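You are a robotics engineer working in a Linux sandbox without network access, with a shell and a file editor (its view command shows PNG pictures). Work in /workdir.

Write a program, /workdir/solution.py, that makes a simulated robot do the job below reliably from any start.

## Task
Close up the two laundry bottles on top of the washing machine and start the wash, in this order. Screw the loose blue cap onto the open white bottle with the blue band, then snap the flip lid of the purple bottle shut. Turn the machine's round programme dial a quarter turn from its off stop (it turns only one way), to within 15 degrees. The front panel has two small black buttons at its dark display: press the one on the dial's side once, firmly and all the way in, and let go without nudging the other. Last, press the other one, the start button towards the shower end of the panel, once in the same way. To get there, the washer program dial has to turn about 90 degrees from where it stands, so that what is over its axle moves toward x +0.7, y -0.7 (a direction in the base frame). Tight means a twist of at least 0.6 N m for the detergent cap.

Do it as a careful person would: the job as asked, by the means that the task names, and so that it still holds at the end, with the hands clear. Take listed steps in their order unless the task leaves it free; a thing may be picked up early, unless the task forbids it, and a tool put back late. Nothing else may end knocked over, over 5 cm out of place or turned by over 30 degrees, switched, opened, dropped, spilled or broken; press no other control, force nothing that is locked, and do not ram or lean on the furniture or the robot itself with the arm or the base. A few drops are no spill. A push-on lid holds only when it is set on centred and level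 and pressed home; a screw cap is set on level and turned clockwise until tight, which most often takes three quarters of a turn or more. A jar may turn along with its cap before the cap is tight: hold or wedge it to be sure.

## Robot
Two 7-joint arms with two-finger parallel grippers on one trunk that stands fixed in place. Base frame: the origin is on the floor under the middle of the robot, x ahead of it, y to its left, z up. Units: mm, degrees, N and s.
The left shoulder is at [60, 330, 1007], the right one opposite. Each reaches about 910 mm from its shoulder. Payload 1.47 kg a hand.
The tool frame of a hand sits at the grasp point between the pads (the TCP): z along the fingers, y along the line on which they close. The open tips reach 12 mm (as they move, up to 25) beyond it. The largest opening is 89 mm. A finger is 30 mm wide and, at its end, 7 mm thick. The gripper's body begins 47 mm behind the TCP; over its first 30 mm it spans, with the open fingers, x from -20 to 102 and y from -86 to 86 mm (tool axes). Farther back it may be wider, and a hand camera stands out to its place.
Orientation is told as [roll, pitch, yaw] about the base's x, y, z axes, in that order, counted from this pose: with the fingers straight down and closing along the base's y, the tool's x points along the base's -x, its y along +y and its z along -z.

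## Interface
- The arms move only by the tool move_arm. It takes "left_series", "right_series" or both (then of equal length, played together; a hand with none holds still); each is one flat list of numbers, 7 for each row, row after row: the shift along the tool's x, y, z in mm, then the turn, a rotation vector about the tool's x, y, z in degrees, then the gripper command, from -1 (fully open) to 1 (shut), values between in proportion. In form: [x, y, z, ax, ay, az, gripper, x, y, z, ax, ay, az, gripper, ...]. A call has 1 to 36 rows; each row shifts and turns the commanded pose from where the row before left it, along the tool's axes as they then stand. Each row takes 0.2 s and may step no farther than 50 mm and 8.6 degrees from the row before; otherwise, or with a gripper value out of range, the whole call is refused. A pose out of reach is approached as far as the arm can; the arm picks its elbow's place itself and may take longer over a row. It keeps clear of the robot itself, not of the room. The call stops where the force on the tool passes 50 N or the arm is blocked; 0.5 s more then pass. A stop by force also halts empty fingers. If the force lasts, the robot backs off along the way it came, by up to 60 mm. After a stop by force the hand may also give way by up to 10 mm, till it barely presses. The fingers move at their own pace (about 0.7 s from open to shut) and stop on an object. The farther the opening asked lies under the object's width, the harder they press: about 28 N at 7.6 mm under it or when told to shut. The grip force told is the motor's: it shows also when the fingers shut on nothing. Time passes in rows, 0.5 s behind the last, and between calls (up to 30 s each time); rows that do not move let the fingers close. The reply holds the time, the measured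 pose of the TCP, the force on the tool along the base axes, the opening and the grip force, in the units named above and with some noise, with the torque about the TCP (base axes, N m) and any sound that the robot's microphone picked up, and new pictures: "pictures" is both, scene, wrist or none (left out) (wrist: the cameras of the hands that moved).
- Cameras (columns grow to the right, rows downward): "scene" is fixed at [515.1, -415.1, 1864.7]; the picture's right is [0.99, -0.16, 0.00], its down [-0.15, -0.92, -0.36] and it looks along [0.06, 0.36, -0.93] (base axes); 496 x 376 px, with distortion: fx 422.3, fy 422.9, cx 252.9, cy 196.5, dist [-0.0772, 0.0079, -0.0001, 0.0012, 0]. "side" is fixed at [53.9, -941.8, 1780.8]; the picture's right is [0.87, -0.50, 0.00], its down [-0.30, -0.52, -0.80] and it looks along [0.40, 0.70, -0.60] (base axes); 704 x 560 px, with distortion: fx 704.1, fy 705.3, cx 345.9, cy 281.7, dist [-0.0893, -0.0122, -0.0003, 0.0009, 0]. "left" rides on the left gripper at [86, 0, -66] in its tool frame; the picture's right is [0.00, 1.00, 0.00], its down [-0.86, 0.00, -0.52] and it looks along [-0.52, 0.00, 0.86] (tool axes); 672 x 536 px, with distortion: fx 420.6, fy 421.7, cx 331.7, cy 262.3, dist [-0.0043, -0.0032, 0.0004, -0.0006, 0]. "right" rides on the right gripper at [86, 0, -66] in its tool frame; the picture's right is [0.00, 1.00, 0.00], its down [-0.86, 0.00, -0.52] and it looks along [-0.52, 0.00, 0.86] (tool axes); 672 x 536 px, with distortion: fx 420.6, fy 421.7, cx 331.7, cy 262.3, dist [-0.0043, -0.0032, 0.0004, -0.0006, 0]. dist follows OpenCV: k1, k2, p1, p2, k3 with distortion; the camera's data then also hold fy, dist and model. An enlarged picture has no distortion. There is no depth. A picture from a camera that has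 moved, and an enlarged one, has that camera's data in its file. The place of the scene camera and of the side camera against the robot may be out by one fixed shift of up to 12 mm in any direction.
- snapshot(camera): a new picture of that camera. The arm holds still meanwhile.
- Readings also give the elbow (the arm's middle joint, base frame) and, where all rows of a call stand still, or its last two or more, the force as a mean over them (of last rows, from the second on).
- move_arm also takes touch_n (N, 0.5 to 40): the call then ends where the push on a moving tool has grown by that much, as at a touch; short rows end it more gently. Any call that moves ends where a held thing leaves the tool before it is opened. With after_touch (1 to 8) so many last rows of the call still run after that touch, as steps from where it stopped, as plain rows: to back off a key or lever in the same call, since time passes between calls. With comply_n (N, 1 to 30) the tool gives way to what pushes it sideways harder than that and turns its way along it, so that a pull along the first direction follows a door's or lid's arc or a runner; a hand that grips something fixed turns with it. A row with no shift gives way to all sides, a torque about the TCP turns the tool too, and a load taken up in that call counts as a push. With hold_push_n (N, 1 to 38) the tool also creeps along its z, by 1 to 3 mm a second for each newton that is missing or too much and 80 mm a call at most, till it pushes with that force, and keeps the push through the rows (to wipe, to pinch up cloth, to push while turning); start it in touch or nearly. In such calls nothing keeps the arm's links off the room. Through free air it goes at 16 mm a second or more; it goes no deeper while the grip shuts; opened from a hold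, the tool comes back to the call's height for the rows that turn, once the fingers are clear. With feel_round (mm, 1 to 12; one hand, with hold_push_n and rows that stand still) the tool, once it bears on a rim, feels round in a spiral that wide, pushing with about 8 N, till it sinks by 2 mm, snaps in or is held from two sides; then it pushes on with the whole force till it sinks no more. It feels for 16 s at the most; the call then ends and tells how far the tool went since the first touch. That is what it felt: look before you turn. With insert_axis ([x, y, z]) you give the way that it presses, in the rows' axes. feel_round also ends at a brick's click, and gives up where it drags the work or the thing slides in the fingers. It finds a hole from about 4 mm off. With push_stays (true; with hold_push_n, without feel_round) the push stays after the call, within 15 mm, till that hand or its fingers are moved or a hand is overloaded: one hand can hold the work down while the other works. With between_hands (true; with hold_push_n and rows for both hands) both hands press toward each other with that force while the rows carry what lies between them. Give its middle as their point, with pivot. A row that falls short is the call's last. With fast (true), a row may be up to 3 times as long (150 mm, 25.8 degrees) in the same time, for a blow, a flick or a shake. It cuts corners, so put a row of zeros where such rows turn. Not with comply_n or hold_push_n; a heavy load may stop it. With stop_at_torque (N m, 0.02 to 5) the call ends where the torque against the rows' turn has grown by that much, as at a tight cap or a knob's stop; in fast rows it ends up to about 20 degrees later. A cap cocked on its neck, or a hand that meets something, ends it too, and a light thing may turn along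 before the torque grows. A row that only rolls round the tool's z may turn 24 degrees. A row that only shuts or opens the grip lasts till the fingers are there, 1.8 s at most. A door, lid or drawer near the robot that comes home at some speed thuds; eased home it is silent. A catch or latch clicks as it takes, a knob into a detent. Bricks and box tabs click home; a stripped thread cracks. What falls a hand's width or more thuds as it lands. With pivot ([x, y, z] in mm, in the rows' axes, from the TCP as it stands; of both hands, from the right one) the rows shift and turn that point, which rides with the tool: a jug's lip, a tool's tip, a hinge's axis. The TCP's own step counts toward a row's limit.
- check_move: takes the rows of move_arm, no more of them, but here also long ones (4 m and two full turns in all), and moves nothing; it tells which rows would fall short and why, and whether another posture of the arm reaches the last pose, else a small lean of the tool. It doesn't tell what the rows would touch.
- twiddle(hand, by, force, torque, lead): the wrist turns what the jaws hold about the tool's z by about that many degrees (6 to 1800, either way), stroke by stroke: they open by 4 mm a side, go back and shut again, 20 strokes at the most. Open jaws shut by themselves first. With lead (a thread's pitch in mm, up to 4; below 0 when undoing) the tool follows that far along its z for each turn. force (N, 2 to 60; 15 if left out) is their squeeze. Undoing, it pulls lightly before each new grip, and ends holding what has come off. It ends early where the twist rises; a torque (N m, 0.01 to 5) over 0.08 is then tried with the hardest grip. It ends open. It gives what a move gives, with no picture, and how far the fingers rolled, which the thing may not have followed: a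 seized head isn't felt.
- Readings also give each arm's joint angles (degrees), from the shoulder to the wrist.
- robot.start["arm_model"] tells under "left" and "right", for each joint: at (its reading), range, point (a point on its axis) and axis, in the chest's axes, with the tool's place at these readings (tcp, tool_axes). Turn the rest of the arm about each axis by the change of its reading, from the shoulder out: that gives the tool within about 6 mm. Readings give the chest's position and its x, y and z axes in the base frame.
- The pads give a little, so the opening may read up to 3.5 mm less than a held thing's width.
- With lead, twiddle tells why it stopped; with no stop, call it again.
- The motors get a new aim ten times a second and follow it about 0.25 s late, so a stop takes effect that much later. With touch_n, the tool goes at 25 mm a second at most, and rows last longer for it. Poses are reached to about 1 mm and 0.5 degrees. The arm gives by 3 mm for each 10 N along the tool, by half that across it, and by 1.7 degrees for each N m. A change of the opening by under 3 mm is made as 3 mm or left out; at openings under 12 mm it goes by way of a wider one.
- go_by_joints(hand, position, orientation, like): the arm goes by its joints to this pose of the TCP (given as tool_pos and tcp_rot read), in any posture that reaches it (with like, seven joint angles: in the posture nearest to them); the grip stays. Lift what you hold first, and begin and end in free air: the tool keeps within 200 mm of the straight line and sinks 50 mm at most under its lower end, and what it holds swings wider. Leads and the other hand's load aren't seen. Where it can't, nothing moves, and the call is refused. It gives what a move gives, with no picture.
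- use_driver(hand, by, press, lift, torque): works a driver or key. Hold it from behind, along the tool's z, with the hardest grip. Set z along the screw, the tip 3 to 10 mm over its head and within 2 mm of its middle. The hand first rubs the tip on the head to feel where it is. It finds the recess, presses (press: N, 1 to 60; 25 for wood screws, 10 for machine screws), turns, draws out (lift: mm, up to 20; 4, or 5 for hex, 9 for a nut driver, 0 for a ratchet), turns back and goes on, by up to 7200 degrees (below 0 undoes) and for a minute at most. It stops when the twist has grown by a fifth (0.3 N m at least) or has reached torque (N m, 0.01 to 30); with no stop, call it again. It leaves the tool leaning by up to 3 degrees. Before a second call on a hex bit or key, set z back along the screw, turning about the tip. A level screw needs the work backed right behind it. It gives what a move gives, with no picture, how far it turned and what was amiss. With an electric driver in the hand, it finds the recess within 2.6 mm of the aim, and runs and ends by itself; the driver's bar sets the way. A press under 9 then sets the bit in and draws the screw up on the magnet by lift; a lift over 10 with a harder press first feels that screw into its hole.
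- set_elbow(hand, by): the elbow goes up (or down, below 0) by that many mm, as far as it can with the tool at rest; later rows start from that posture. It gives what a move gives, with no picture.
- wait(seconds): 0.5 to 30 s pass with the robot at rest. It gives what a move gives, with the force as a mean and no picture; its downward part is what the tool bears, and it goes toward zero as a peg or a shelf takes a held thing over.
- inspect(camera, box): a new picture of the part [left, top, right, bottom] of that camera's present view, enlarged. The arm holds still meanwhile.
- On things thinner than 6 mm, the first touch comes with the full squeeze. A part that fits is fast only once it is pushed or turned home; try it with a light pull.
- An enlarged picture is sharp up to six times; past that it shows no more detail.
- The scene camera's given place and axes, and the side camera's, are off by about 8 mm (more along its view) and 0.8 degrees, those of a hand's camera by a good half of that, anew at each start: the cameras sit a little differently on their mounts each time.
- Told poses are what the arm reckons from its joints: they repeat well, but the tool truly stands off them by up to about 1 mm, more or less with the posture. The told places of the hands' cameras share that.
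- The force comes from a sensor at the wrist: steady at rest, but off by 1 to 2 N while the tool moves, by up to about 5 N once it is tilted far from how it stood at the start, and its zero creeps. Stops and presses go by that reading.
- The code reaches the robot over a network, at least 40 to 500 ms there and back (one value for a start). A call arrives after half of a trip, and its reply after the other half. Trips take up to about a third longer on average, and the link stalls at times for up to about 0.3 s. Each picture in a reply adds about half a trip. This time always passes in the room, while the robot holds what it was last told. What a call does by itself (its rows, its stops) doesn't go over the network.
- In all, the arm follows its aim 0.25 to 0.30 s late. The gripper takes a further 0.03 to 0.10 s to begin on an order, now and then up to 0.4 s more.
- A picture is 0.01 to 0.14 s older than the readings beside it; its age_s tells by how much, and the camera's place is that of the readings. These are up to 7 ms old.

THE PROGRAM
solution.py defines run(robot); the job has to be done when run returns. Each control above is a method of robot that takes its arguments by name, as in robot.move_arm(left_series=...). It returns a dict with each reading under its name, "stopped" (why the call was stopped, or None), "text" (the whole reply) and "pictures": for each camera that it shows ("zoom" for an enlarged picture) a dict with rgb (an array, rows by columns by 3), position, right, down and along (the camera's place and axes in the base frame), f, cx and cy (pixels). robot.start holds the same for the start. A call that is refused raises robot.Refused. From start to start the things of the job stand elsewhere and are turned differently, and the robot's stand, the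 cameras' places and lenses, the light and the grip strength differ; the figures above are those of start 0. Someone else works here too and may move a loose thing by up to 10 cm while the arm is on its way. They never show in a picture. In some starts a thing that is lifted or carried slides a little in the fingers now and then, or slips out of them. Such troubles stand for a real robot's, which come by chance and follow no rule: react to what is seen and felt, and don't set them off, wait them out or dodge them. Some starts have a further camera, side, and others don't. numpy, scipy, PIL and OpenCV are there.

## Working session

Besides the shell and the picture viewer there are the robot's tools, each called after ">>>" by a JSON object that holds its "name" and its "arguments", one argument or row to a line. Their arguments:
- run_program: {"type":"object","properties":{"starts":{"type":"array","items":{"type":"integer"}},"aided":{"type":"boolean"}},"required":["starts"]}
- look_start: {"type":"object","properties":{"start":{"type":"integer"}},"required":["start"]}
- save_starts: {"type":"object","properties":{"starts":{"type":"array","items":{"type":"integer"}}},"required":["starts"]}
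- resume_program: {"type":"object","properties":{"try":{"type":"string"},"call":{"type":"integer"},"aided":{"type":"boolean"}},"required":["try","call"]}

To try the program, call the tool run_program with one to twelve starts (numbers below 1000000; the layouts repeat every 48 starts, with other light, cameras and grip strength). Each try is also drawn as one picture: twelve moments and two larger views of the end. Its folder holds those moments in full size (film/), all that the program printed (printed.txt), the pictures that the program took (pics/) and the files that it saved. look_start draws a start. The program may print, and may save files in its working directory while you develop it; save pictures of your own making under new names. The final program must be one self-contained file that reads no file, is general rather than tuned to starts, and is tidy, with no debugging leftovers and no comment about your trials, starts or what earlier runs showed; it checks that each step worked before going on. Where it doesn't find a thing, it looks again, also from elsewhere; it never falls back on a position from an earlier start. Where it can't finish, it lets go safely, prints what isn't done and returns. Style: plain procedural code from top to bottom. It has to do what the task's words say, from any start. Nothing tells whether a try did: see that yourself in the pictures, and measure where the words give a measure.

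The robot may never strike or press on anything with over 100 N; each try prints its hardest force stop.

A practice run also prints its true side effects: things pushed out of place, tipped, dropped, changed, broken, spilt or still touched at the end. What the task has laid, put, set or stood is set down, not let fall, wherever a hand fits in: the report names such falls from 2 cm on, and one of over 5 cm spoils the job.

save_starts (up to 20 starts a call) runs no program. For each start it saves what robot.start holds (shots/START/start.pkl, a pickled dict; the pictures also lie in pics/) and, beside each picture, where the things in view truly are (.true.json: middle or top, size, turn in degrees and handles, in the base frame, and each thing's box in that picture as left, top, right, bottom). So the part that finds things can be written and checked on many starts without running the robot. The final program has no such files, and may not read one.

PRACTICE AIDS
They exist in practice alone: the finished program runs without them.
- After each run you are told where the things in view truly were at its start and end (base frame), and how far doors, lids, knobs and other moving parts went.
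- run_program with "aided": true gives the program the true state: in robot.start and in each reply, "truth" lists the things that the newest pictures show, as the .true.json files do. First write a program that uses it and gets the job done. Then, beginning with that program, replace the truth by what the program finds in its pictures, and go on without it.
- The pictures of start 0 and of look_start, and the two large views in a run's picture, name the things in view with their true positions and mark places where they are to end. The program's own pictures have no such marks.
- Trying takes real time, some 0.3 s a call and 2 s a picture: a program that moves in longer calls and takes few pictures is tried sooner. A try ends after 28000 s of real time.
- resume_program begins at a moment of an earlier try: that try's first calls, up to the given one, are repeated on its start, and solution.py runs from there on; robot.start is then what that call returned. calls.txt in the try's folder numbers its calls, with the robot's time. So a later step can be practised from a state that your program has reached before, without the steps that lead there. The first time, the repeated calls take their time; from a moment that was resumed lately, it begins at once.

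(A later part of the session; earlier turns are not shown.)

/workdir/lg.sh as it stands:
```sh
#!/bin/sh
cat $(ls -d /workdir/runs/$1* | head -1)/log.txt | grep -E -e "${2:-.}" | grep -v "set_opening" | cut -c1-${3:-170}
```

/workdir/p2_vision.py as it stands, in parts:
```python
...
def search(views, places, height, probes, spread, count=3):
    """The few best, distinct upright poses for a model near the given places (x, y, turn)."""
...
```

>>> {"name": "run_program", "arguments": {
  "starts": [16357,16407,16458,16507,16556,16606,16611,16662,16712,16799,16800,16874]
}}

```text
start 16357: the program ran to its end; ended at 338 s after 165 calls; force stops 0; side effects: none; picture: runs/031_start16357/film.png
truly, at the start (base frame, mm): detergent bottle middle [630.0, 4.0, 945.0], turned -70.0 degrees; wool wash flip lid middle [772.0, -133.0, 1098.0], turned to 120.0 degrees (shut 0.0, open 150.0); washer program dial middle [554.0, -220.0, 783.0], turned to 0.0 degrees (shut 0.0, open 310.0); washer temperature button middle [660.0, -304.0, 758.0], slid to -0.0 (shut 0.0, open 3.0); washer start button middle [740.0, -384.0, 758.0], slid to -0.0 (shut 0.0, open 3.0); toilet roll middle [786.0, 176.0, 1172.0], turned -72.0 degrees; detergent cap middle [601.0, -106.0, 861.0], turned -135.0 degrees; toilet roll middle [792.0, 170.0, 1027.0], turned -41.0 degrees; toilet roll middle [889.0, 82.0, 1172.0], turned -25.0 degrees; wool wash middle [750.0, -156.0, 966.0], turned -45.0 degrees; left tall cabinet door middle [703.0, 149.0, 1586.0], turned to 0.0 degrees (shut 0.0, open 105.0)
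truly, at the end (base frame, mm): detergent bottle middle [628.0, 2.0, 945.0], turned -72.0 degrees; wool wash flip lid middle [749.0, -156.0, 1087.0], turned to -0.0 degrees (shut 0.0, open 150.0); washer program dial middle [554.0, -220.0, 783.0], turned to 89.9 degrees (shut 0.0, open 310.0); washer temperature button middle [660.0, -304.0, 758.0], slid to -0.0 (shut 0.0, open 3.0); washer start button middle [740.0, -384.0, 758.0], slid to -0.0 (shut 0.0, open 3.0); wool wash middle [750.0, -156.0, 967.0], turned -45.0 degrees; washer door middle [563.0, -212.0, 495.0], turned to 0.0 degrees (shut 0.0, open 125.0); scent bead jar middle [901.0, -160.0, 917.0], turned -135.0 degrees
truly, parts that move: wool wash flip lid turns from 0 (shut) to 150 (open) degrees: 120 at the start, -0 to 120 on the way, -0 at the end; washer program dial turns from 0 (shut) to 310 (open) degrees: 0 at the start, 0 to 89.9 on the way, 89.9 at the end; washer temperature button slides from 0 (shut) to 3 (open) mm: -0 at the start, -0 to 2.8 on the way, -0 at the end; washer start button slides from 0 (shut) to 3 (open) mm: -0 at the start, -0 to 2.9 on the way, -0 at the end; left tall cabinet door turns from 0 (shut) to 105 (open) degrees: 0 at the start, 0 to 0 on the way, 0 at the end; half flush button slides from 0 (shut) to 6 (open) mm: -0 at the start, -0 to -0 on the way, -0 at the end; detergent drawer slides from 0 (shut) to 170 (open) mm: 0 at the start, 0 to 0 on the way, 0 at the end; washer door turns from 0 (shut) to 125 (open) degrees: 0 at the start, 0 to 0 on the way, 0 at the end
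All done.

start 16407: the program ran to its end; ended at 244 s after 134 calls; force stops 0; side effects: none; picture: runs/031_start16407/film.png
truly, at the start (base frame, mm): detergent bottle middle [441.0, 84.0, 945.0], turned 113.0 degrees; wool wash flip lid middle [737.0, -97.0, 1098.0], turned to 120.0 degrees (shut 0.0, open 150.0); washer program dial middle [519.0, -184.0, 783.0], turned to 0.0 degrees (shut 0.0, open 310.0); washer temperature button middle [625.0, -269.0, 758.0], slid to -0.0 (shut 0.0, open 3.0); washer start button middle [705.0, -348.0, 758.0], slid to -0.0 (shut 0.0, open 3.0); toilet roll middle [750.0, 212.0, 1172.0], turned -72.0 degrees; detergent cap middle [566.0, -71.0, 861.0], turned -135.0 degrees; wool wash middle [714.0, -120.0, 966.0], turned -45.0 degrees; toilet roll middle [757.0, 205.0, 1027.0], turned -41.0 degrees; toilet roll middle [854.0, 117.0, 1172.0], turned -25.0 degrees; left tall cabinet door middle [667.0, 184.0, 1586.0], turned to 0.0 degrees (shut 0.0, open 105.0); toilet roll middle [844.0, 128.0, 1027.0], turned 53.0 degrees
truly, at the end (base frame, mm): detergent bottle middle [441.0, 82.0, 945.0], turned 107.0 degrees; wool wash flip lid middle [714.0, -120.0, 1087.0], turned to -0.0 degrees (shut 0.0, open 150.0); washer program dial middle [519.0, -184.0, 783.0], turned to 89.1 degrees (shut 0.0, open 310.0); washer temperature button middle [625.0, -269.0, 758.0], slid to -0.0 (shut 0.0, open 3.0); washer start button middle [705.0, -348.0, 758.0], slid to -0.0 (shut 0.0, open 3.0); wool wash middle [714.0, -120.0, 967.0], turned -45.0 degrees; toilet roll middle [854.0, 117.0, 1172.0], turned -25.0 degrees; detergent cap middle [441.0, 82.0, 1032.0], turned -126.0 degrees; jar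 lid middle [866.0, -124.0, 991.0], turned -135.0 degrees; toilet roll middle [750.0, 212.0, 1172.0], turned -72.0 degrees; toilet roll middle [844.0, 128.0, 1027.0], turned 53.0 degrees; toilet roll middle [921.0, 42.0, 1027.0], turned 147.0 degrees; toilet roll middle [757.0, 205.0, 1027.0], turned -41.0 degrees; scent bead jar middle [866.0, -124.0, 917.0], turned -135.0 degrees; washer door middle [527.0, -177.0, 495.0], turned to 0.0 degrees (shut 0.0, open 125.0); toilet roll middle [839.0, 126.0, 929.0], turned 6.0 degrees
truly, parts that move: wool wash flip lid turns from 0 (shut) to 150 (open) degrees: 120 at the start, -0 to 120 on the way, -0 at the end; washer program dial turns from 0 (shut) to 310 (open) degrees: 0 at the start, 0 to 89.1 on the way, 89.1 at the end; washer temperature button slides from 0 (shut) to 3 (open) mm: -0 at the start, -0 to 2.9 on the way, -0 at the end; washer start button slides from 0 (shut) to 3 (open) mm: -0 at the start, -0 to 2.9 on the way, -0 at the end; left tall cabinet door turns from 0 (shut) to 105 (open) degrees: 0 at the start, 0 to 0 on the way, 0 at the end; detergent drawer slides from 0 (shut) to 170 (open) mm: 0 at the start, 0 to 0 on the way, 0 at the end; washer door turns from 0 (shut) to 125 (open) degrees: 0 at the start, 0 to 0 on the way, 0 at the end
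Trouble: the cap has slipped out of the fingers
All done.

start 16458: the program ran to its end; ended at 229 s after 128 calls; force stops 0; side effects: none; picture: runs/031_start16458/film.png
truly, at the start (base frame, mm): detergent bottle middle [535.0, 70.0, 945.0], turned 108.0 degrees; wool wash flip lid middle [772.0, -62.0, 1098.0], turned to 120.0 degrees (shut 0.0, open 150.0); washer program dial middle [554.0, -149.0, 783.0], turned to 0.0 degrees (shut 0.0, open 310.0); washer temperature button middle [660.0, -233.0, 758.0], slid to -0.0 (shut 0.0, open 3.0); washer start button middle [740.0, -313.0, 758.0], slid to -0.0 (shut 0.0, open 3.0)
truly, at the end (base frame, mm): detergent bottle middle [536.0, 69.0, 945.0], turned 107.0 degrees; wool wash flip lid middle [749.0, -85.0, 1087.0], turned to -0.0 degrees (shut 0.0, open 150.0); washer program dial middle [554.0, -149.0, 783.0], turned to 89.6 degrees (shut 0.0, open 310.0); washer temperature button middle [660.0, -233.0, 758.0], slid to -0.0 (shut 0.0, open 3.0); washer start button middle [740.0, -313.0, 758.0], slid to -0.0 (shut 0.0, open 3.0); detergent cap middle [536.0, 69.0, 1032.0], turned -141.0 degrees; wool wash middle [750.0, -85.0, 967.0], turned -45.0 degrees; toilet roll middle [889.0, 152.0, 1172.0], turned -25.0 degrees; jar lid middle [901.0, -89.0, 991.0], turned -135.0 degrees; toilet roll middle [786.0, 247.0, 1172.0], turned -72.0 degrees; toilet roll middle [879.0, 163.0, 1027.0], turned 53.0 degrees; toilet roll middle [957.0, 77.0, 1027.0], turned 147.0 degrees; toilet roll middle [792.0, 240.0, 1027.0], turned -41.0 degrees; scent bead jar middle [901.0, -89.0, 917.0], turned -135.0 degrees; toilet roll middle [874.0, 161.0, 929.0], turned 6.0 degrees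; toilet roll middle [1041.0, -6.0, 1027.0], turned -119.0 degrees
truly, parts that move: wool wash flip lid turns from 0 (shut) to 150 (open) degrees: 120 at the start, -0 to 120 on the way, -0 at the end; washer program dial turns from 0 (shut) to 310 (open) degrees: 0 at the start, 0 to 89.6 on the way, 89.6 at the end; washer temperature button slides from 0 (shut) to 3 (open) mm: -0 at the start, -0 to 2.8 on the way, -0 at the end; washer start button slides from 0 (shut) to 3 (open) mm: -0 at the start, -0 to 2.9 on the way, -0 at the end; detergent drawer slides from 0 (shut) to 170 (open) mm: 0 at the start, 0 to 0 on the way, 0 at the end; washer door turns from 0 (shut) to 125 (open) degrees: 0 at the start, 0 to 0 on the way, 0 at the end
All done.

start 16507: the program ran to its end; ended at 315 s after 162 calls; force stops 0; side effects: none; picture: runs/031_start16507/film.png
truly, at the start (base frame, mm): detergent bottle middle [611.0, 100.0, 945.0], turned -114.0 degrees; wool wash flip lid middle [737.0, -97.0, 1098.0], turned to 120.0 degrees (shut 0.0, open 150.0); washer program dial middle [519.0, -184.0, 783.0], turned to 0.0 degrees (shut 0.0, open 310.0); washer temperature button middle [625.0, -269.0, 758.0], slid to -0.0 (shut 0.0, open 3.0); washer start button middle [705.0, -349.0, 758.0], slid to -0.0 (shut 0.0, open 3.0); toilet roll middle [750.0, 211.0, 1172.0], turned -72.0 degrees; toilet roll middle [757.0, 205.0, 1027.0], turned -41.0 degrees; detergent cap middle [566.0, -71.0, 861.0], turned -135.0 degrees; toilet roll middle [854.0, 117.0, 1172.0], turned -25.0 degrees; wool wash middle [714.0, -120.0, 966.0], turned -45.0 degrees; left tall cabinet door middle [668.0, 184.0, 1586.0], turned to 0.0 degrees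 (shut 0.0, open 105.0); toilet roll middle [844.0, 128.0, 1027.0], turned 53.0 degrees; toilet roll middle [668.0, 298.0, 929.0], turned -135.0 degrees
truly, at the end (base frame, mm): detergent bottle middle [610.0, 101.0, 945.0], turned -116.0 degrees; wool wash flip lid middle [714.0, -121.0, 1087.0], turned to -0.0 degrees (shut 0.0, open 150.0); washer program dial middle [519.0, -184.0, 783.0], turned to 89.8 degrees (shut 0.0, open 310.0); washer temperature button middle [625.0, -269.0, 758.0], slid to -0.0 (shut 0.0, open 3.0); washer start button middle [705.0, -349.0, 758.0], slid to -0.0 (shut 0.0, open 3.0); detergent cap middle [610.0, 101.0, 1032.0], turned -105.0 degrees; toilet roll middle [757.0, 205.0, 1027.0], turned -41.0 degrees; wool wash middle [714.0, -120.0, 967.0], turned -45.0 degrees; toilet roll middle [750.0, 211.0, 1172.0], turned -72.0 degrees; toilet roll middle [844.0, 128.0, 1027.0], turned 53.0 degrees; toilet roll middle [760.0, 211.0, 929.0], turned -88.0 degrees; toilet roll middle [854.0, 117.0, 1172.0], turned -25.0 degrees; toilet roll middle [668.0, 298.0, 929.0], turned -135.0 degrees; toilet roll middle [839.0, 126.0, 929.0], turned 6.0 degrees; detergent drawer middle [444.0, 40.0, 764.0], slid to 0.0 (shut 0.0, open 170.0); jar lid middle [866.0, -124.0, 991.0], turned -135.0 degrees
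truly, parts that move: wool wash flip lid turns from 0 (shut) to 150 (open) degrees: 120 at the start, -0 to 120 on the way, -0 at the end; washer program dial turns from 0 (shut) to 310 (open) degrees: 0 at the start, 0 to 89.8 on the way, 89.8 at the end; washer temperature button slides from 0 (shut) to 3 (open) mm: -0 at the start, -0 to 2.9 on the way, -0 at the end; washer start button slides from 0 (shut) to 3 (open) mm: -0 at the start, -0 to 2.9 on the way, -0 at the end; left tall cabinet door turns from 0 (shut) to 105 (open) degrees: 0 at the start, 0 to 0 on the way, 0 at the end; half flush button slides from 0 (shut) to 6 (open) mm: -0 at the start, -0 to -0 on the way, -0 at the end; detergent drawer slides from 0 (shut) to 170 (open) mm: 0 at the start, 0 to 0 on the way, 0 at the end; washer door turns from 0 (shut) to 125 (open) degrees: 0 at the start, 0 to 0 on the way, 0 at the end
All done.

start 16556: the program ran to its end; ended at 290 s after 150 calls; force stops 0; side effects: none; picture: runs/031_start16556/film.png
truly, at the start (base frame, mm): detergent bottle middle [647.0, 200.0, 945.0], turned 70.0 degrees; wool wash flip lid middle [843.0, 9.0, 1098.0], turned to 120.0 degrees (shut 0.0, open 150.0); washer program dial middle [625.0, -78.0, 783.0], turned to 0.0 degrees (shut 0.0, open 310.0); washer temperature button middle [731.0, -162.0, 758.0], slid to -0.0 (shut 0.0, open 3.0); washer start button middle [811.0, -242.0, 758.0], slid to -0.0 (shut 0.0, open 3.0); half flush button middle [473.0, 921.0, 1014.0], slid to -0.0 (shut 0.0, open 6.0)
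truly, at the end (base frame, mm): detergent bottle middle [619.0, 194.0, 945.0], turned 62.0 degrees; wool wash flip lid middle [820.0, -14.0, 1087.0], turned to -0.0 degrees (shut 0.0, open 150.0); washer program dial middle [625.0, -78.0, 783.0], turned to 89.4 degrees (shut 0.0, open 310.0); washer temperature button middle [731.0, -162.0, 758.0], slid to -0.0 (shut 0.0, open 3.0); washer start button middle [811.0, -242.0, 758.0], slid to -0.0 (shut 0.0, open 3.0); wool wash middle [820.0, -14.0, 967.0], turned -45.0 degrees; detergent cap middle [619.0, 194.0, 1032.0], turned -120.0 degrees; toilet roll middle [960.0, 223.0, 1172.0], turned -25.0 degrees; jar lid middle [972.0, -18.0, 991.0], turned -135.0 degrees; toilet roll middle [856.0, 318.0, 1172.0], turned -72.0 degrees; toilet roll middle [950.0, 234.0, 1027.0], turned 53.0 degrees; toilet roll middle [863.0, 311.0, 1027.0], turned -41.0 degrees; toilet roll middle [1027.0, 148.0, 1027.0], turned 147.0 degrees; scent bead jar middle [972.0, -18.0, 917.0], turned -135.0 degrees; toilet roll middle [945.0, 232.0, 929.0], turned 6.0 degrees; washer door middle [634.0, -71.0, 495.0], turned to 0.0 degrees (shut 0.0, open 125.0)
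truly, parts that move: wool wash flip lid turns from 0 (shut) to 150 (open) degrees: 120 at the start, -0 to 120 on the way, -0 at the end; washer program dial turns from 0 (shut) to 310 (open) degrees: 0 at the start, 0 to 89.4 on the way, 89.4 at the end; washer temperature button slides from 0 (shut) to 3 (open) mm: -0 at the start, -0 to 2.9 on the way, -0 at the end; washer start button slides from 0 (shut) to 3 (open) mm: -0 at the start, -0 to 2.9 on the way, -0 at the end; half flush button slides from 0 (shut) to 6 (open) mm: -0 at the start, -0 to -0 on the way, -0 at the end; detergent drawer slides from 0 (shut) to 170 (open) mm: 0 at the start, 0 to 0 on the way, 0 at the end; left tall cabinet door turns from 0 (shut) to 105 (open) degrees: 0 at the start, 0 to 0 on the way, 0 at the end; washer door turns from 0 (shut) to 125 (open) degrees: 0 at the start, 0 to 0 on the way, 0 at the end
All done.

start 16606: the program ran to its end; ended at 330 s after 179 calls; force stops 0; side effects: none; picture: runs/031_start16606/film.png
truly, at the start (base frame, mm): detergent bottle middle [675.0, 103.0, 945.0], turned -158.0 degrees; wool wash flip lid middle [772.0, -62.0, 1098.0], turned to 120.0 degrees (shut 0.0, open 150.0); washer program dial middle [554.0, -149.0, 783.0], turned to 0.0 degrees (shut 0.0, open 310.0); washer temperature button middle [660.0, -233.0, 758.0], slid to -0.0 (shut 0.0, open 3.0); washer start button middle [740.0, -313.0, 758.0], slid to -0.0 (shut 0.0, open 3.0); half flush button middle [402.0, 851.0, 1014.0], slid to -0.0 (shut 0.0, open 6.0)
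truly, at the end (base frame, mm): detergent bottle middle [678.0, 100.0, 945.0], turned -164.0 degrees; wool wash flip lid middle [749.0, -85.0, 1087.0], turned to -0.0 degrees (shut 0.0, open 150.0); washer program dial middle [554.0, -149.0, 783.0], turned to 89.0 degrees (shut 0.0, open 310.0); washer temperature button middle [660.0, -233.0, 758.0], slid to -0.0 (shut 0.0, open 3.0); washer start button middle [740.0, -313.0, 758.0], slid to -0.0 (shut 0.0, open 3.0); detergent cap middle [678.0, 100.0, 1032.0], turned -111.0 degrees; wool wash middle [750.0, -85.0, 967.0], turned -45.0 degrees; toilet roll middle [792.0, 241.0, 1027.0], turned -41.0 degrees; toilet roll middle [786.0, 247.0, 1172.0], turned -72.0 degrees; toilet roll middle [879.0, 163.0, 1027.0], turned 53.0 degrees; toilet roll middle [889.0, 153.0, 1172.0], turned -25.0 degrees; toilet roll middle [795.0, 247.0, 929.0], turned -88.0 degrees; toilet roll middle [874.0, 161.0, 929.0], turned 6.0 degrees; toilet roll middle [703.0, 334.0, 929.0], turned -135.0 degrees; jar lid middle [901.0, -89.0, 991.0], turned -135.0 degrees; toilet roll middle [957.0, 77.0, 1027.0], turned 147.0 degrees
truly, parts that move: wool wash flip lid turns from 0 (shut) to 150 (open) degrees: 120 at the start, -0 to 120 on the way, -0 at the end; washer program dial turns from 0 (shut) to 310 (open) degrees: 0 at the start, 0 to 89 on the way, 89 at the end; washer temperature button slides from 0 (shut) to 3 (open) mm: -0 at the start, -0 to 2.9 on the way, -0 at the end; washer start button slides from 0 (shut) to 3 (open) mm: -0 at the start, -0 to 2.9 on the way, -0 at the end; half flush button slides from 0 (shut) to 6 (open) mm: -0 at the start, -0 to -0 on the way, -0 at the end; detergent drawer slides from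 0 (shut) to 170 (open) mm: 0 at the start, 0 to 0 on the way, 0 at the end; washer door turns from 0 (shut) to 125 (open) degrees: 0 at the start, 0 to 0 on the way, 0 at the end
All done.

start 16611: the program ran to its end; ended at 332 s after 189 calls; force stops 0; side effects: none; picture: runs/031_start16611/film.png
truly, at the start (base frame, mm): detergent bottle middle [767.0, 72.0, 945.0], turned 108.0 degrees; wool wash flip lid middle [772.0, -62.0, 1098.0], turned to 120.0 degrees (shut 0.0, open 150.0); washer program dial middle [554.0, -149.0, 783.0], turned to 0.0 degrees (shut 0.0, open 310.0); washer temperature button middle [660.0, -233.0, 758.0], slid to -0.0 (shut 0.0, open 3.0); washer start button middle [740.0, -313.0, 758.0], slid to -0.0 (shut 0.0, open 3.0); half flush button middle [402.0, 851.0, 1014.0], slid to -0.0 (shut 0.0, open 6.0)
truly, at the end (base frame, mm): detergent bottle middle [752.0, 70.0, 945.0], turned 107.0 degrees; wool wash flip lid middle [749.0, -85.0, 1087.0], turned to -0.0 degrees (shut 0.0, open 150.0); washer program dial middle [554.0, -149.0, 783.0], turned to 90.4 degrees (shut 0.0, open 310.0); washer temperature button middle [660.0, -233.0, 758.0], slid to -0.0 (shut 0.0, open 3.0); washer start button middle [740.0, -313.0, 758.0], slid to -0.0 (shut 0.0, open 3.0); detergent cap middle [752.0, 70.0, 1032.0], turned -114.0 degrees; wool wash middle [750.0, -85.0, 967.0], turned -45.0 degrees; toilet roll middle [792.0, 241.0, 1027.0], turned -41.0 degrees; toilet roll middle [879.0, 163.0, 1027.0], turned 53.0 degrees; toilet roll middle [786.0, 247.0, 1172.0], turned -72.0 degrees; toilet roll middle [889.0, 153.0, 1172.0], turned -25.0 degrees; jar lid middle [901.0, -89.0, 991.0],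 turned -135.0 degrees; toilet roll middle [874.0, 161.0, 929.0], turned 6.0 degrees; toilet roll middle [957.0, 77.0, 1027.0], turned 147.0 degrees; toilet roll middle [795.0, 247.0, 929.0], turned -88.0 degrees; scent bead jar middle [901.0, -89.0, 917.0], turned -135.0 degrees
truly, parts that move: wool wash flip lid turns from 0 (shut) to 150 (open) degrees: 120 at the start, -0 to 120 on the way, -0 at the end; washer program dial turns from 0 (shut) to 310 (open) degrees: 0 at the start, 0 to 90.4 on the way, 90.4 at the end; washer temperature button slides from 0 (shut) to 3 (open) mm: -0 at the start, -0 to 3 on the way, -0 at the end; washer start button slides from 0 (shut) to 3 (open) mm: -0 at the start, -0 to 3 on the way, -0 at the end; half flush button slides from 0 (shut) to 6 (open) mm: -0 at the start, -0 to -0 on the way, -0 at the end; detergent drawer slides from 0 (shut) to 170 (open) mm: 0 at the start, 0 to 0 on the way, 0 at the end; left tall cabinet door turns from 0 (shut) to 105 (open) degrees: 0 at the start, 0 to 0 on the way, 0 at the end; washer door turns from 0 (shut) to 125 (open) degrees: 0 at the start, 0 to 0 on the way, 0 at the end
All done.

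start 16662: the program ran to its end; ended at 276 s after 142 calls; force stops 0; side effects: none; picture: runs/031_start16662/film.png
truly, at the start (base frame, mm): detergent bottle middle [637.0, 176.0, 945.0], turned 130.0 degrees; wool wash flip lid middle [808.0, -27.0, 1098.0], turned to 120.0 degrees (shut 0.0, open 150.0); washer program dial middle [589.0, -113.0, 783.0], turned to 0.0 degrees (shut 0.0, open 310.0); washer temperature button middle [696.0, -198.0, 758.0], slid to -0.0 (shut 0.0, open 3.0); washer start button middle [776.0, -278.0, 758.0], slid to -0.0 (shut 0.0, open 3.0)
truly, at the end (base frame, mm): detergent bottle middle [612.0, 188.0, 945.0], turned 128.0 degrees; wool wash flip lid middle [785.0, -50.0, 1087.0], turned to -0.0 degrees (shut 0.0, open 150.0); washer program dial middle [589.0, -113.0, 783.0], turned to 89.7 degrees (shut 0.0, open 310.0); washer temperature button middle [696.0, -198.0, 758.0], slid to -0.0 (shut 0.0, open 3.0); washer start button middle [776.0, -278.0, 758.0], slid to -0.0 (shut 0.0, open 3.0); wool wash middle [785.0, -49.0, 967.0], turned -45.0 degrees; detergent cap middle [612.0, 188.0, 1032.0], turned -86.0 degrees; toilet roll middle [925.0, 188.0, 1172.0], turned -25.0 degrees; jar lid middle [936.0, -54.0, 991.0], turned -135.0 degrees; toilet roll middle [821.0, 282.0, 1172.0], turned -72.0 degrees; toilet roll middle [914.0, 199.0, 1027.0], turned 53.0 degrees; toilet roll middle [827.0, 276.0, 1027.0], turned -41.0 degrees; toilet roll middle [992.0, 113.0, 1027.0], turned 147.0 degrees; scent bead jar middle [936.0, -54.0, 917.0], turned -135.0 degrees; toilet roll middle [909.0, 197.0, 929.0], turned 6.0 degrees; washer door middle [598.0, -106.0, 495.0], turned to 0.0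 degrees (shut 0.0, open 125.0)
truly, parts that move: wool wash flip lid turns from 0 (shut) to 150 (open) degrees: 120 at the start, -0 to 120 on the way, -0 at the end; washer program dial turns from 0 (shut) to 310 (open) degrees: 0 at the start, 0 to 89.7 on the way, 89.7 at the end; washer temperature button slides from 0 (shut) to 3 (open) mm: -0 at the start, -0 to 2.9 on the way, -0 at the end; washer start button slides from 0 (shut) to 3 (open) mm: -0 at the start, -0 to 2.9 on the way, -0 at the end; detergent drawer slides from 0 (shut) to 170 (open) mm: 0 at the start, 0 to 0 on the way, 0 at the end; washer door turns from 0 (shut) to 125 (open) degrees: 0 at the start, 0 to 0 on the way, 0 at the end
All done.

start 16712: the program ran to its end; ended at 344 s after 192 calls; force stops 0; side effects: none; picture: runs/031_start16712/film.png
truly, at the start (base frame, mm): detergent bottle middle [890.0, 18.0, 945.0], turned 46.0 degrees; wool wash flip lid middle [843.0, -62.0, 1098.0], turned to 120.0 degrees (shut 0.0, open 150.0); washer program dial middle [625.0, -149.0, 783.0], turned to 0.0 degrees (shut 0.0, open 310.0); washer temperature button middle [731.0, -233.0, 758.0], slid to -0.0 (shut 0.0, open 3.0); washer start button middle [811.0, -313.0, 758.0], slid to -0.0 (shut 0.0, open 3.0); half flush button middle [473.0, 851.0, 1014.0], slid to -0.0 (shut 0.0, open 6.0)
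truly, at the end (base frame, mm): detergent bottle middle [877.0, 6.0, 945.0], turned 44.0 degrees; wool wash flip lid middle [820.0, -85.0, 1087.0], turned to -0.0 degrees (shut 0.0, open 150.0); washer program dial middle [625.0, -149.0, 783.0], turned to 89.3 degrees (shut 0.0, open 310.0); washer temperature button middle [731.0, -233.0, 758.0], slid to -0.0 (shut 0.0, open 3.0); washer start button middle [811.0, -313.0, 758.0], slid to -0.0 (shut 0.0, open 3.0); wool wash middle [820.0, -85.0, 967.0], turned -45.0 degrees; washer door middle [634.0, -141.0, 495.0], turned to 0.0 degrees (shut 0.0, open 125.0); scent bead jar middle [972.0, -89.0, 917.0], turned -135.0 degrees
truly, parts that move: wool wash flip lid turns from 0 (shut) to 150 (open) degrees: 120 at the start, -0 to 120 on the way, -0 at the end; washer program dial turns from 0 (shut) to 310 (open) degrees: 0 at the start, 0 to 89.5 on the way, 89.3 at the end; washer temperature button slides from 0 (shut) to 3 (open) mm: -0 at the start, -0 to 2.9 on the way, -0 at the end; washer start button slides from 0 (shut) to 3 (open) mm: -0 at the start, -0 to 2.9 on the way, -0 at the end; half flush button slides from 0 (shut) to 6 (open) mm: -0 at the start, -0 to -0 on the way, -0 at the end; detergent drawer slides from 0 (shut) to 170 (open) mm: 0 at the start, 0 to 0 on the way, 0 at the end; washer door turns from 0 (shut) to 125 (open) degrees: 0 at the start, 0 to 0 on the way, 0 at the end
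All done.

start 16799: the program ran to its end; ended at 344 s after 186 calls; force stops 0; side effects: none; picture: runs/031_start16799/film.png
truly, at the start (base frame, mm): detergent bottle middle [800.0, 35.0, 945.0], turned 140.0 degrees; wool wash flip lid middle [808.0, -97.0, 1098.0], turned to 120.0 degrees (shut 0.0, open 150.0); washer program dial middle [589.0, -184.0, 783.0], turned to 0.0 degrees (shut 0.0, open 310.0); washer temperature button middle [696.0, -269.0, 758.0], slid to -0.0 (shut 0.0, open 3.0); washer start button middle [776.0, -349.0, 758.0], slid to -0.0 (shut 0.0, open 3.0); toilet roll middle [821.0, 211.0, 1172.0], turned -72.0 degrees; detergent cap middle [636.0, -71.0, 861.0], turned -135.0 degrees
truly, at the end (base frame, mm): detergent bottle middle [784.0, 33.0, 945.0], turned 134.0 degrees; wool wash flip lid middle [785.0, -121.0, 1087.0], turned to -0.0 degrees (shut 0.0, open 150.0); washer program dial middle [589.0, -184.0, 783.0], turned to 89.7 degrees (shut 0.0, open 310.0); washer temperature button middle [696.0, -269.0, 758.0], slid to -0.0 (shut 0.0, open 3.0); washer start button middle [776.0, -349.0, 758.0], slid to -0.0 (shut 0.0, open 3.0); detergent cap middle [784.0, 33.0, 1032.0], turned -119.0 degrees; wool wash middle [785.0, -120.0, 966.0], turned -45.0 degrees; toilet roll middle [827.0, 205.0, 1027.0], turned -41.0 degrees; toilet roll middle [914.0, 128.0, 1027.0], turned 53.0 degrees; toilet roll middle [821.0, 211.0, 1172.0], turned -72.0 degrees; toilet roll middle [925.0, 117.0, 1172.0], turned -25.0 degrees; jar lid middle [936.0, -124.0, 991.0], turned -135.0 degrees; toilet roll middle [909.0, 126.0, 929.0], turned 6.0 degrees; toilet roll middle [992.0, 42.0, 1027.0], turned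 147.0 degrees; toilet roll middle [831.0, 211.0, 929.0], turned -88.0 degrees; scent bead jar middle [936.0, -124.0, 917.0], turned -135.0 degrees
truly, parts that move: wool wash flip lid turns from 0 (shut) to 150 (open) degrees: 120 at the start, -0 to 120 on the way, -0 at the end; washer program dial turns from 0 (shut) to 310 (open) degrees: 0 at the start, 0 to 89.7 on the way, 89.7 at the end; washer temperature button slides from 0 (shut) to 3 (open) mm: -0 at the start, -0 to 2.9 on the way, -0 at the end; washer start button slides from 0 (shut) to 3 (open) mm: -0 at the start, -0 to 3 on the way, -0 at the end; detergent drawer slides from 0 (shut) to 170 (open) mm: 0 at the start, 0 to 0 on the way, 0 at the end; washer door turns from 0 (shut) to 125 (open) degrees: 0 at the start, 0 to 0 on the way, 0 at the end
All done.

start 16800: the program ran to its end; ended at 261 s after 122 calls; force stops 0; side effects: none; picture: runs/031_start16800/film.png
truly, at the start (base frame, mm): detergent bottle middle [537.0, 81.0, 945.0], turned -37.0 degrees; wool wash flip lid middle [843.0, -62.0, 1098.0], turned to 120.0 degrees (shut 0.0, open 150.0); washer program dial middle [625.0, -149.0, 783.0], turned to 0.0 degrees (shut 0.0, open 310.0); washer temperature button middle [731.0, -233.0, 758.0], slid to -0.0 (shut 0.0, open 3.0); washer start button middle [811.0, -313.0, 758.0], slid to -0.0 (shut 0.0, open 3.0)
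truly, at the end (base frame, mm): detergent bottle middle [539.0, 81.0, 945.0], turned -39.0 degrees; wool wash flip lid middle [820.0, -85.0, 1087.0], turned to -0.0 degrees (shut 0.0, open 150.0); washer program dial middle [625.0, -149.0, 783.0], turned to 90.5 degrees (shut 0.0, open 310.0); washer temperature button middle [731.0, -233.0, 758.0], slid to -0.0 (shut 0.0, open 3.0); washer start button middle [811.0, -313.0, 758.0], slid to -0.0 (shut 0.0, open 3.0); wool wash middle [820.0, -85.0, 967.0], turned -45.0 degrees; detergent cap middle [539.0, 81.0, 1032.0], turned -131.0 degrees; toilet roll middle [960.0, 153.0, 1172.0], turned -25.0 degrees; jar lid middle [972.0, -89.0, 991.0], turned -135.0 degrees; toilet roll middle [856.0, 247.0, 1172.0], turned -72.0 degrees; toilet roll middle [950.0, 163.0, 1027.0], turned 53.0 degrees; toilet roll middle [863.0, 241.0, 1027.0], turned -41.0 degrees; toilet roll middle [1027.0, 77.0, 1027.0], turned 147.0 degrees; scent bead jar middle [972.0, -89.0, 917.0], turned -135.0 degrees; toilet roll middle [945.0, 161.0, 929.0], turned 6.0 degrees; toilet roll middle [866.0, 247.0, 929.0], turned -88.0 degrees
truly, parts that move: wool wash flip lid turns from 0 (shut) to 150 (open) degrees: 120 at the start, -0 to 120 on the way, -0 at the end; washer program dial turns from 0 (shut) to 310 (open) degrees: 0 at the start, 0 to 90.5 on the way, 90.5 at the end; washer temperature button slides from 0 (shut) to 3 (open) mm: -0 at the start, -0 to 2.9 on the way, -0 at the end; washer start button slides from 0 (shut) to 3 (open) mm: -0 at the start, -0 to 2.9 on the way, -0 at the end; detergent drawer slides from 0 (shut) to 170 (open) mm: 0 at the start, 0 to 0 on the way, 0 at the end; washer door turns from 0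 (shut) to 125 (open) degrees: 0 at the start, 0 to 0 on the way, 0 at the end
All done.

start 16874: the program ran to its end; ended at 309 s after 163 calls; force stops 0; side effects: none; picture: runs/031_start16874/film.png
truly, at the start (base frame, mm): detergent bottle middle [684.0, 116.0, 945.0], turned 134.0 degrees; wool wash flip lid middle [808.0, -27.0, 1098.0], turned to 120.0 degrees (shut 0.0, open 150.0); washer program dial middle [589.0, -113.0, 783.0], turned to 0.0 degrees (shut 0.0, open 310.0); washer temperature button middle [696.0, -198.0, 758.0], slid to -0.0 (shut 0.0, open 3.0); washer start button middle [776.0, -278.0, 758.0], slid to -0.0 (shut 0.0, open 3.0)
truly, at the end (base frame, mm): detergent bottle middle [684.0, 114.0, 945.0], turned 134.0 degrees; wool wash flip lid middle [785.0, -50.0, 1087.0], turned to -0.0 degrees (shut 0.0, open 150.0); washer program dial middle [589.0, -113.0, 783.0], turned to 89.8 degrees (shut 0.0, open 310.0); washer temperature button middle [696.0, -198.0, 758.0], slid to -0.0 (shut 0.0, open 3.0); washer start button middle [776.0, -278.0, 758.0], slid to -0.0 (shut 0.0, open 3.0); wool wash middle [785.0, -49.0, 967.0], turned -45.0 degrees; washer door middle [598.0, -106.0, 495.0], turned to 0.0 degrees (shut 0.0, open 125.0); scent bead jar middle [936.0, -54.0, 917.0], turned -135.0 degrees
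truly, parts that move: wool wash flip lid turns from 0 (shut) to 150 (open) degrees: 120 at the start, -0 to 120 on the way, -0 at the end; washer program dial turns from 0 (shut) to 310 (open) degrees: 0 at the start, 0 to 89.8 on the way, 89.8 at the end; washer temperature button slides from 0 (shut) to 3 (open) mm: -0 at the start, -0 to 2.9 on the way, -0 at the end; washer start button slides from 0 (shut) to 3 (open) mm: -0 at the start, -0 to 2.9 on the way, -0 at the end; detergent drawer slides from 0 (shut) to 170 (open) mm: 0 at the start, 0 to 0 on the way, 0 at the end; left tall cabinet door turns from 0 (shut) to 105 (open) degrees: 0 at the start, 0 to 0 on the way, 0 at the end; washer door turns from 0 (shut) to 125 (open) degrees: 0 at the start, 0 to 0 on the way, 0 at the end
All done.
```

```bash
cd /workdir && ./lg.sh 031_start16407 "SLIP|Trouble|see.* cap|go |hollow|in hand|take|pick_cap" 150 | head -24; python - <<'EOF'
import glob, re, numpy as np
for d in sorted(glob.glob('/workdir/runs/0[23]*')):
    try: L = open(d + '/log.txt').read().split('\n')
    except Exception: continue
    slip = [i for i, l in enumerate(L) if 'SLIP' in l]; end = slip[0] if slip else len(L)
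    P = [np.array(m.group(1).split(), float) for l in L[:end] for m in [re.search(r'see#\d+ cap [\d.]+ \[([^\]]*)\]', l)] if m]
    far = [p for p in P if np.hypot(p[0] + 47, p[1] - 97) > 20]
    if far or slip:
        Q = [m.group(0)[4:] for l in L[end:] for m in [re.search(r'cap [\d.]+ (lying )?\[([^\]]*)\]', l)] if m]
        prev = [l for l in L[:end] if l.startswith('#')][-1][:75] if slip else ''
        print(d[14:], 'moved' * bool(far), far[:1], 'slip' * bool(slip), Q[:1], prev)
EOF
```

```text
   go right True head10 dip29 gap96 res45 score42 calls1 cpu0.1
   see#2 cap 1.00 [-46.3  97.6 850. ] yaw0.0
   go left True head-130 dip90 gap21 res30 score38 calls1 cpu0.1
   see#4 cap 1.00 [-45.   97.3 850. ] yaw0.0
#5 t15 pick_cap/approach  l p[-44.9  97.9 923.2] F[ 0.1 -0.1 -0.1] Tz0.00 w88.8  
   see#6 cap 0.97 [-45.1  97.  850. ] yaw0.0
#8 t20 take_cap/take {'touch_n': 6} l p[-44.9  96.3 877.2] F[ 0.1 -0.3  0.1] Tz0.01 w56.0  
in hand 0.93 [ 0.7 -0.3 -1.4] tilt -1.4 rows [278.  453.7]
#11 SLIP  stopped in row 7 (left hand): the held thing left the tool; the commanded pose is now the measured one
Trouble: the cap has slipped out of the fingers
   go right True head10 dip29 gap63 res54 score47 calls1 cpu0.0
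   see#15 cap 1.00 [-32.1  66.7 850. ] yaw0.0
   go left True head-130 dip90 gap21 res33 score39 calls1 cpu0.1
   see#17 cap 1.00 [-30.6  66.9 850. ] yaw0.0
#18 t34 pick_cap/approach  l p[-29.7  66.9 922.3] F[0.1 0.1 0.2] Tz0.01 w88.8  
   see#19 cap 1.00 [-31.1  66.6 850. ] yaw0.0
#21 t39 take_cap/take {'touch_n': 6} l p[-30.8  66.7 877.4] F[ 0.1  0.1 -0.2] Tz0.00 w55.5  
hollow False
in hand 0.92 [ 0.3 -0.3 -1.1] tilt -0.9 rows [275.2 450.7]
#24 t43 bring_cap_over_neck/pick_cap  l p[-31.4  66.2 937.7] F[ 0.   0.1 -0.3] Tz0.00 w42.4  
   go left True head45 dip90 gap17 res27 score31 calls1 cpu0.1
in hand 0.97 [0.3 0.1 0. ] tilt 0.1 rows [275.4 450.6]
   go right True head-40 dip6 gap15 res24 score23 calls1 cpu0.1
#38 t70 screw_cap/take {'touch_n': 6} r p[-244.8  119.7  923.9] F[ 0.2  1.2 -0.7] Tz0.14 w88.8  
021_start3035 moved [array([-141.4,  163.2,  850. ])]  [] 
023_start0 moved [array([-89.3,  66.6, 850. ])]  [] 
023_start1 moved [array([-58.5, 205.6, 850. ])]  [] 
023_start2  [] slip ['1.00 [-45.4  93.7 850. ]'] #9 t24 take/set_opening  l p[-38.  101.4 877.6] F[-0.1  0.1 -0.1] Tz0.00 w4
023_start3035  [] slip ['1.00 [-76.7 160.7 850. ]'] #11 t25 pick_cap/pick_cap  l p[-50.6  99.  940.2] F[ 0.   0.  -0.2] Tz-0.01
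023_start6 moved [array([133. ,  48.4, 850. ])]  [] 
023_start9 moved [array([-163.5,   92.8,  850. ])]  [] 
024_start0 moved [array([-54.5,  69.5, 850. ])]  [] 
024_start14 moved [array([-55.6,  68.9, 850. ])]  [] 
024_start21 moved [array([-56.3,  68.3, 850. ])]  [] 
024_start31 moved [array([ 13.3,  70.1, 850. ])]  [] 
024_start5 moved [array([-124.6,   69.6,  850. ])]  [] 
024_start9 moved [array([-230.2,   69.7,  850. ])]  [] 
025_start0 moved [array([-90.5,  67.4, 850. ])]  [] 
026_start2  [] slip ['1.00 [-46.   98.7 850. ]'] #9 t25 take/set_opening  l p[-38.4 100.7 878.1] F[0.2 0.2 0. ] Tz0.00 w42.6
026_start6  [] slip ['1.00 [-34.8 109.2 850. ]'] #31 t75 take/set_opening  l p[-39.3 102.3 878.2] F[-0.2  0.1  0.3] Tz-0.01 
029_start14754  [] slip ['0.70 [ 28.7 124.5 850. ]'] #45 t70 take/set_opening  l p[-53.6  92.1 881. ] F[ 0.1 -0.4  0.2] Tz0.02 w
029_start14803 moved [array([-21.8,  71.1, 850. ])]  [] 
031_start16407  [] slip ['1.00 [-32.1  66.7 850. ]'] #9 t22 take/set_opening  l p[-45.1  96.7 877.3] F[ 0.2 -0.1  0.2] Tz0.00 w4
```

```bash
cd /workdir && ./lg.sh 029_start14803 "SLIP|Trouble|see.* cap|go |hollow|in hand|take|pick_cap|carry" 160 | head -30; echo; ./lg.sh 021_start3035 "SLIP|Trouble|see.* cap|TRUE|pick_cap" 160 | head -12
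```

```text
   go right True head10 dip29 gap96 res60 score42 calls1 cpu0.0
   see#2 cap 1.00 [-45.2  97.7 850. ] yaw0.0
   go right True head6 dip30 gap51 res46 score42 calls6 cpu0.2
   see#9 cap 1.00 [-47.9 100.6 850. ] yaw0.0
#10 t21 carry_bottle/approach  r p[ -63.   179.9 1070.3] F[ 0.6  0.4 -0.9] Tz0.08 w88.9  
#13 t26 carry_bottle/take {'touch_n': 6} r p[ -57.2  219.5 1048.8] F[ 0.6 -0.  -0.6] Tz0.09 w64.0  
#15 t32 bring_bottle_in_reach/carry_bottle  r p[-162.1   65.9 1058.1] F[ 0.8  0.5 -4. ] Tz0.11 w34.1  
#16 t34 bring_bottle_in_reach/carry_bottle {'touch_n': 6} r p[-161.9   65.8 1049.2] F[ 0.4  0.2 -0.8] Tz0.06 w34.1  
#18 t37 carry_bottle/release  r p[-168.6    6.2 1082.7] F[ 0.5  0.2 -0.6] Tz0.09 w63.6  
   see#20 cap 1.00 [-47.2  99.8 850. ] yaw0.0
   go right True head-30 dip75 gap20 res51 score28 calls9 cpu0.1
   see#30 cap 1.00 [-47.   99.8 850. ] yaw0.0
#31 t51 pick_cap/approach  r p[-40.5  86.6 923.9] F[0.8 0.1 0. ] Tz0.03 w88.9  
   see#32 cap 1.00 [-47.1 100.3 850. ] yaw0.0
#34 t55 take_cap/take {'touch_n': 6} r p[-45.   97.7 880.8] F[ 0.6 -0.  -0.3] Tz0.02 w63.6  
in hand 0.77 [ 0.7  0.3 -3.5] tilt -1.6 rows [280.4 447.3]
#37 t59 bring_cap_over_neck/pick_cap  r p[-46.   97.5 940.8] F[ 0.4  0.1 -0.3] Tz0.02 w42.5  
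   go right True head-31 dip75 gap41 res57 score16 calls1 cpu0.0
#39 t65 pick_cap/put_cap_down {'touch_n': 3} r p[-18.5  67.4 880.8] F[0.8 0.1 0.1] Tz0.03 w42.5  STOP stopped in row 21 (right hand): the force on the tool chan
   go left False head10 dip75 gap25 res44 score29 calls0 cpu0.0
   go right True head0 dip90 gap100 res61 score42 calls1 cpu0.0
   go left True head10 dip75 gap25 res44 score29 calls9 cpu0.1
   see#53 cap 0.90 [-21.8  71.1 850. ] yaw0.0
#54 t90 pick_cap/approach  l p[-25.2  56.7 923.6] F[-0.7 -0.4  0.9] Tz-0.03 w88.9  
   see#55 cap 1.00 [-21.   71.2 850. ] yaw0.0
#57 t94 take_cap/take {'touch_n': 6} l p[-20.4  68.1 880.7] F[-0.8 -0.3  0.6] Tz-0.03 w64.0  
in hand 0.82 [ 0.2 -0.5 -1.3] tilt 0.3 rows [284.9 454.8]
#60 t98 bring_cap_over_neck/pick_cap  l p[-21.9  67.7 941.3] F[-0.1 -0.4  0.1] Tz-0.01 w42.9  
   go left True head-14 dip75 gap20 res36 score39 calls4 cpu0.1
in hand 0.85 [ 0.5 -0.3 -0.2] tilt -1.7 rows [285.7 456.1]

   see#2 cap 1.00 [-46.4  97.3 850. ] yaw0.0 err[2.4 1.6]
   see#4 cap 0.87 [-48.2  97.2 850. ] yaw0.0 err[0.6 1.5]
#5 t15 pick_cap/approach  l p[-58.  107.8 924.4] F[0.  0.  0.1] Tz0.00 w88.8  
   see#6 cap 1.00 [-48.4  97.2 850. ] yaw0.0 err[0.4 1.5]
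#8 t19 pick_cap/take {'touch_n': 6} l p[-50.   99.2 880.4] F[ 0.1 -0.2  0. ] Tz0.00 w64.0  
#11 t23 set_cap_on/pick_cap  l p[-50.2  99.5 940.2] F[-0.2 -0.1 -0.6] Tz-0.01 w42.8  
   TRUE cap[-49.  97. 921.][-135.0, 0]
   TRUE cap[-254.  160. 1157.][-175.0, 0]
   TRUE cap[-255.  157. 1138.][-175.0, 0]
   TRUE cap[-254.  134. 1061.][-175.0, 2]
   TRUE cap[-254.  135. 1051.][-175.0, 2]
   TRUE cap[-252.  134. 1060.][-175.0, 2]
```

```bash
cd /workdir && cat > near.py <<'EOF'
import glob, re, sys, numpy as np
for d in sorted(sum([glob.glob('/workdir/runs/%s*' % a) for a in sys.argv[1:]], [])):
    L = open(d + '/log.txt').read().split('\n'); out = []
    s = [(float(m.group(2)), m.group(1)) for l in L for m in [re.search(r'see#\d+ (\w+) ([\d.]+) (?!none)', l)] if m]
    low = {n: min(v for v, k in s if k == n) for _, n in s}; out += ['%s%.2f' % (n[:3], v) for n, v in sorted(low.items()) if v < 0.7]
    out += ['none:' + m.group(1) for l in L for m in [re.search(r'see#\d+ (panel) ([\d.]+) none', l)] if m]
    g = [int(m.group(1)) for l in L for m in [re.search(r'True .* gap(-?\d+)', l)] if m]; out.append('gap%d' % min(g))
    ih = [float(l.split()[2]) for l in L if l.startswith('in hand')]; out.append('inhand%.2f' % min(ih))
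    out += ['rim%d' % sum('rim contact' in l for l in L)] * any('rim contact' in l for l in L)
    out += [l[:60] for l in L if l.startswith('Trouble')]
    out += ['STOP:' + l.split()[2] for l in L if 'STOP' in l and not re.search("screw_cap .*stop_at|set_cap_on .*touch_n': 3|shut_lid .*touch_n': 4|put_cap_down|carry_bottle .*touch_n': 6", l)]
    F = [(np.linalg.norm(np.array(m.group(1).split(), float)), l.split()[2]) for l in L for m in [re.search(r' F\[([^\]]*)\]', l)] if m and not re.search('press_button|shut_lid', l)]
    out.append('F%.0f %s' % max(F))
    lid = [m.group(1) for l in L for m in [re.search(r"hold_push_n': (\d+)", l)] if m]; out.append('lid' + lid[-1] if lid else '')
    P = [np.linalg.norm(np.array(m.group(1).split(), float)) for l in L for m in [re.search(r' F\[([^\]]*)\]', l)] if m and 'press_button' in l]; out.append('press%.0f' % max(P or [0]))
    print(d.split('start')[-1], *out)
EOF
python near.py 030 031
```

```text
14457 gap7 inhand0.85 F6 take/set_opening lid20 press24
14754 gap7 inhand0.80 F4 attempt/turn_dial lid20 press24
15382 gap4 inhand0.85 F4 attempt/screw_cap lid28 press21
15448 pan0.60 gap4 inhand0.72 F9 attempt/turn_dial lid20 press20
15501 bot0.69 gap4 inhand0.87 F9 attempt/screw_cap lid20 press20
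15536 gap4 inhand0.88 F10 attempt/turn_dial lid20 press24
15585 pan0.63 gap4 inhand0.80 F10 attempt/turn_dial lid20 press25
15627 gap3 inhand0.75 F10 attempt/turn_dial lid20 press24
15676 pan0.65 gap4 inhand0.82 STOP:attempt/shut_lid F7 attempt/turn_dial lid28 press26
15726 gap4 inhand0.83 STOP:attempt/shut_lid F8 attempt/turn_dial lid28 press27
15778 gap8 inhand0.87 F4 screw_cap/approach lid20 press23
15828 pan0.69 gap4 inhand0.77 F7 attempt/turn_dial lid20 press19
16357 pan0.69 gap4 inhand0.88 F6 attempt/turn_dial lid20 press24
16407 gap4 inhand0.92 Trouble: the cap has slipped out of the fingers F5 attempt/turn_dial lid20 press23
16458 gap4 inhand0.83 F5 attempt/turn_dial lid20 press26
16507 pan0.69 gap4 inhand0.77 F6 attempt/turn_dial lid20 press25
16556 pan0.67 gap4 inhand0.85 F5 attempt/turn_dial lid20 press28
16606 gap4 inhand0.83 F7 attempt/turn_dial lid20 press21
16611 pan0.65 gap4 inhand0.85 F8 attempt/turn_dial lid20 press24
16662 gap4 inhand0.85 F6 attempt/turn_dial lid20 press23
16712 bot0.67 gap7 inhand0.78 F6 attempt/turn_dial lid20 press22
16799 pan0.67 gap4 inhand0.82 STOP:bring_bottle_in_reach/carry_bottle F9 attempt/turn_dial lid20 press27
16800 gap3 inhand0.87 F8 attempt/turn_dial lid20 press25
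16874 gap4 inhand0.88 F9 attempt/turn_dial lid20 press23
```

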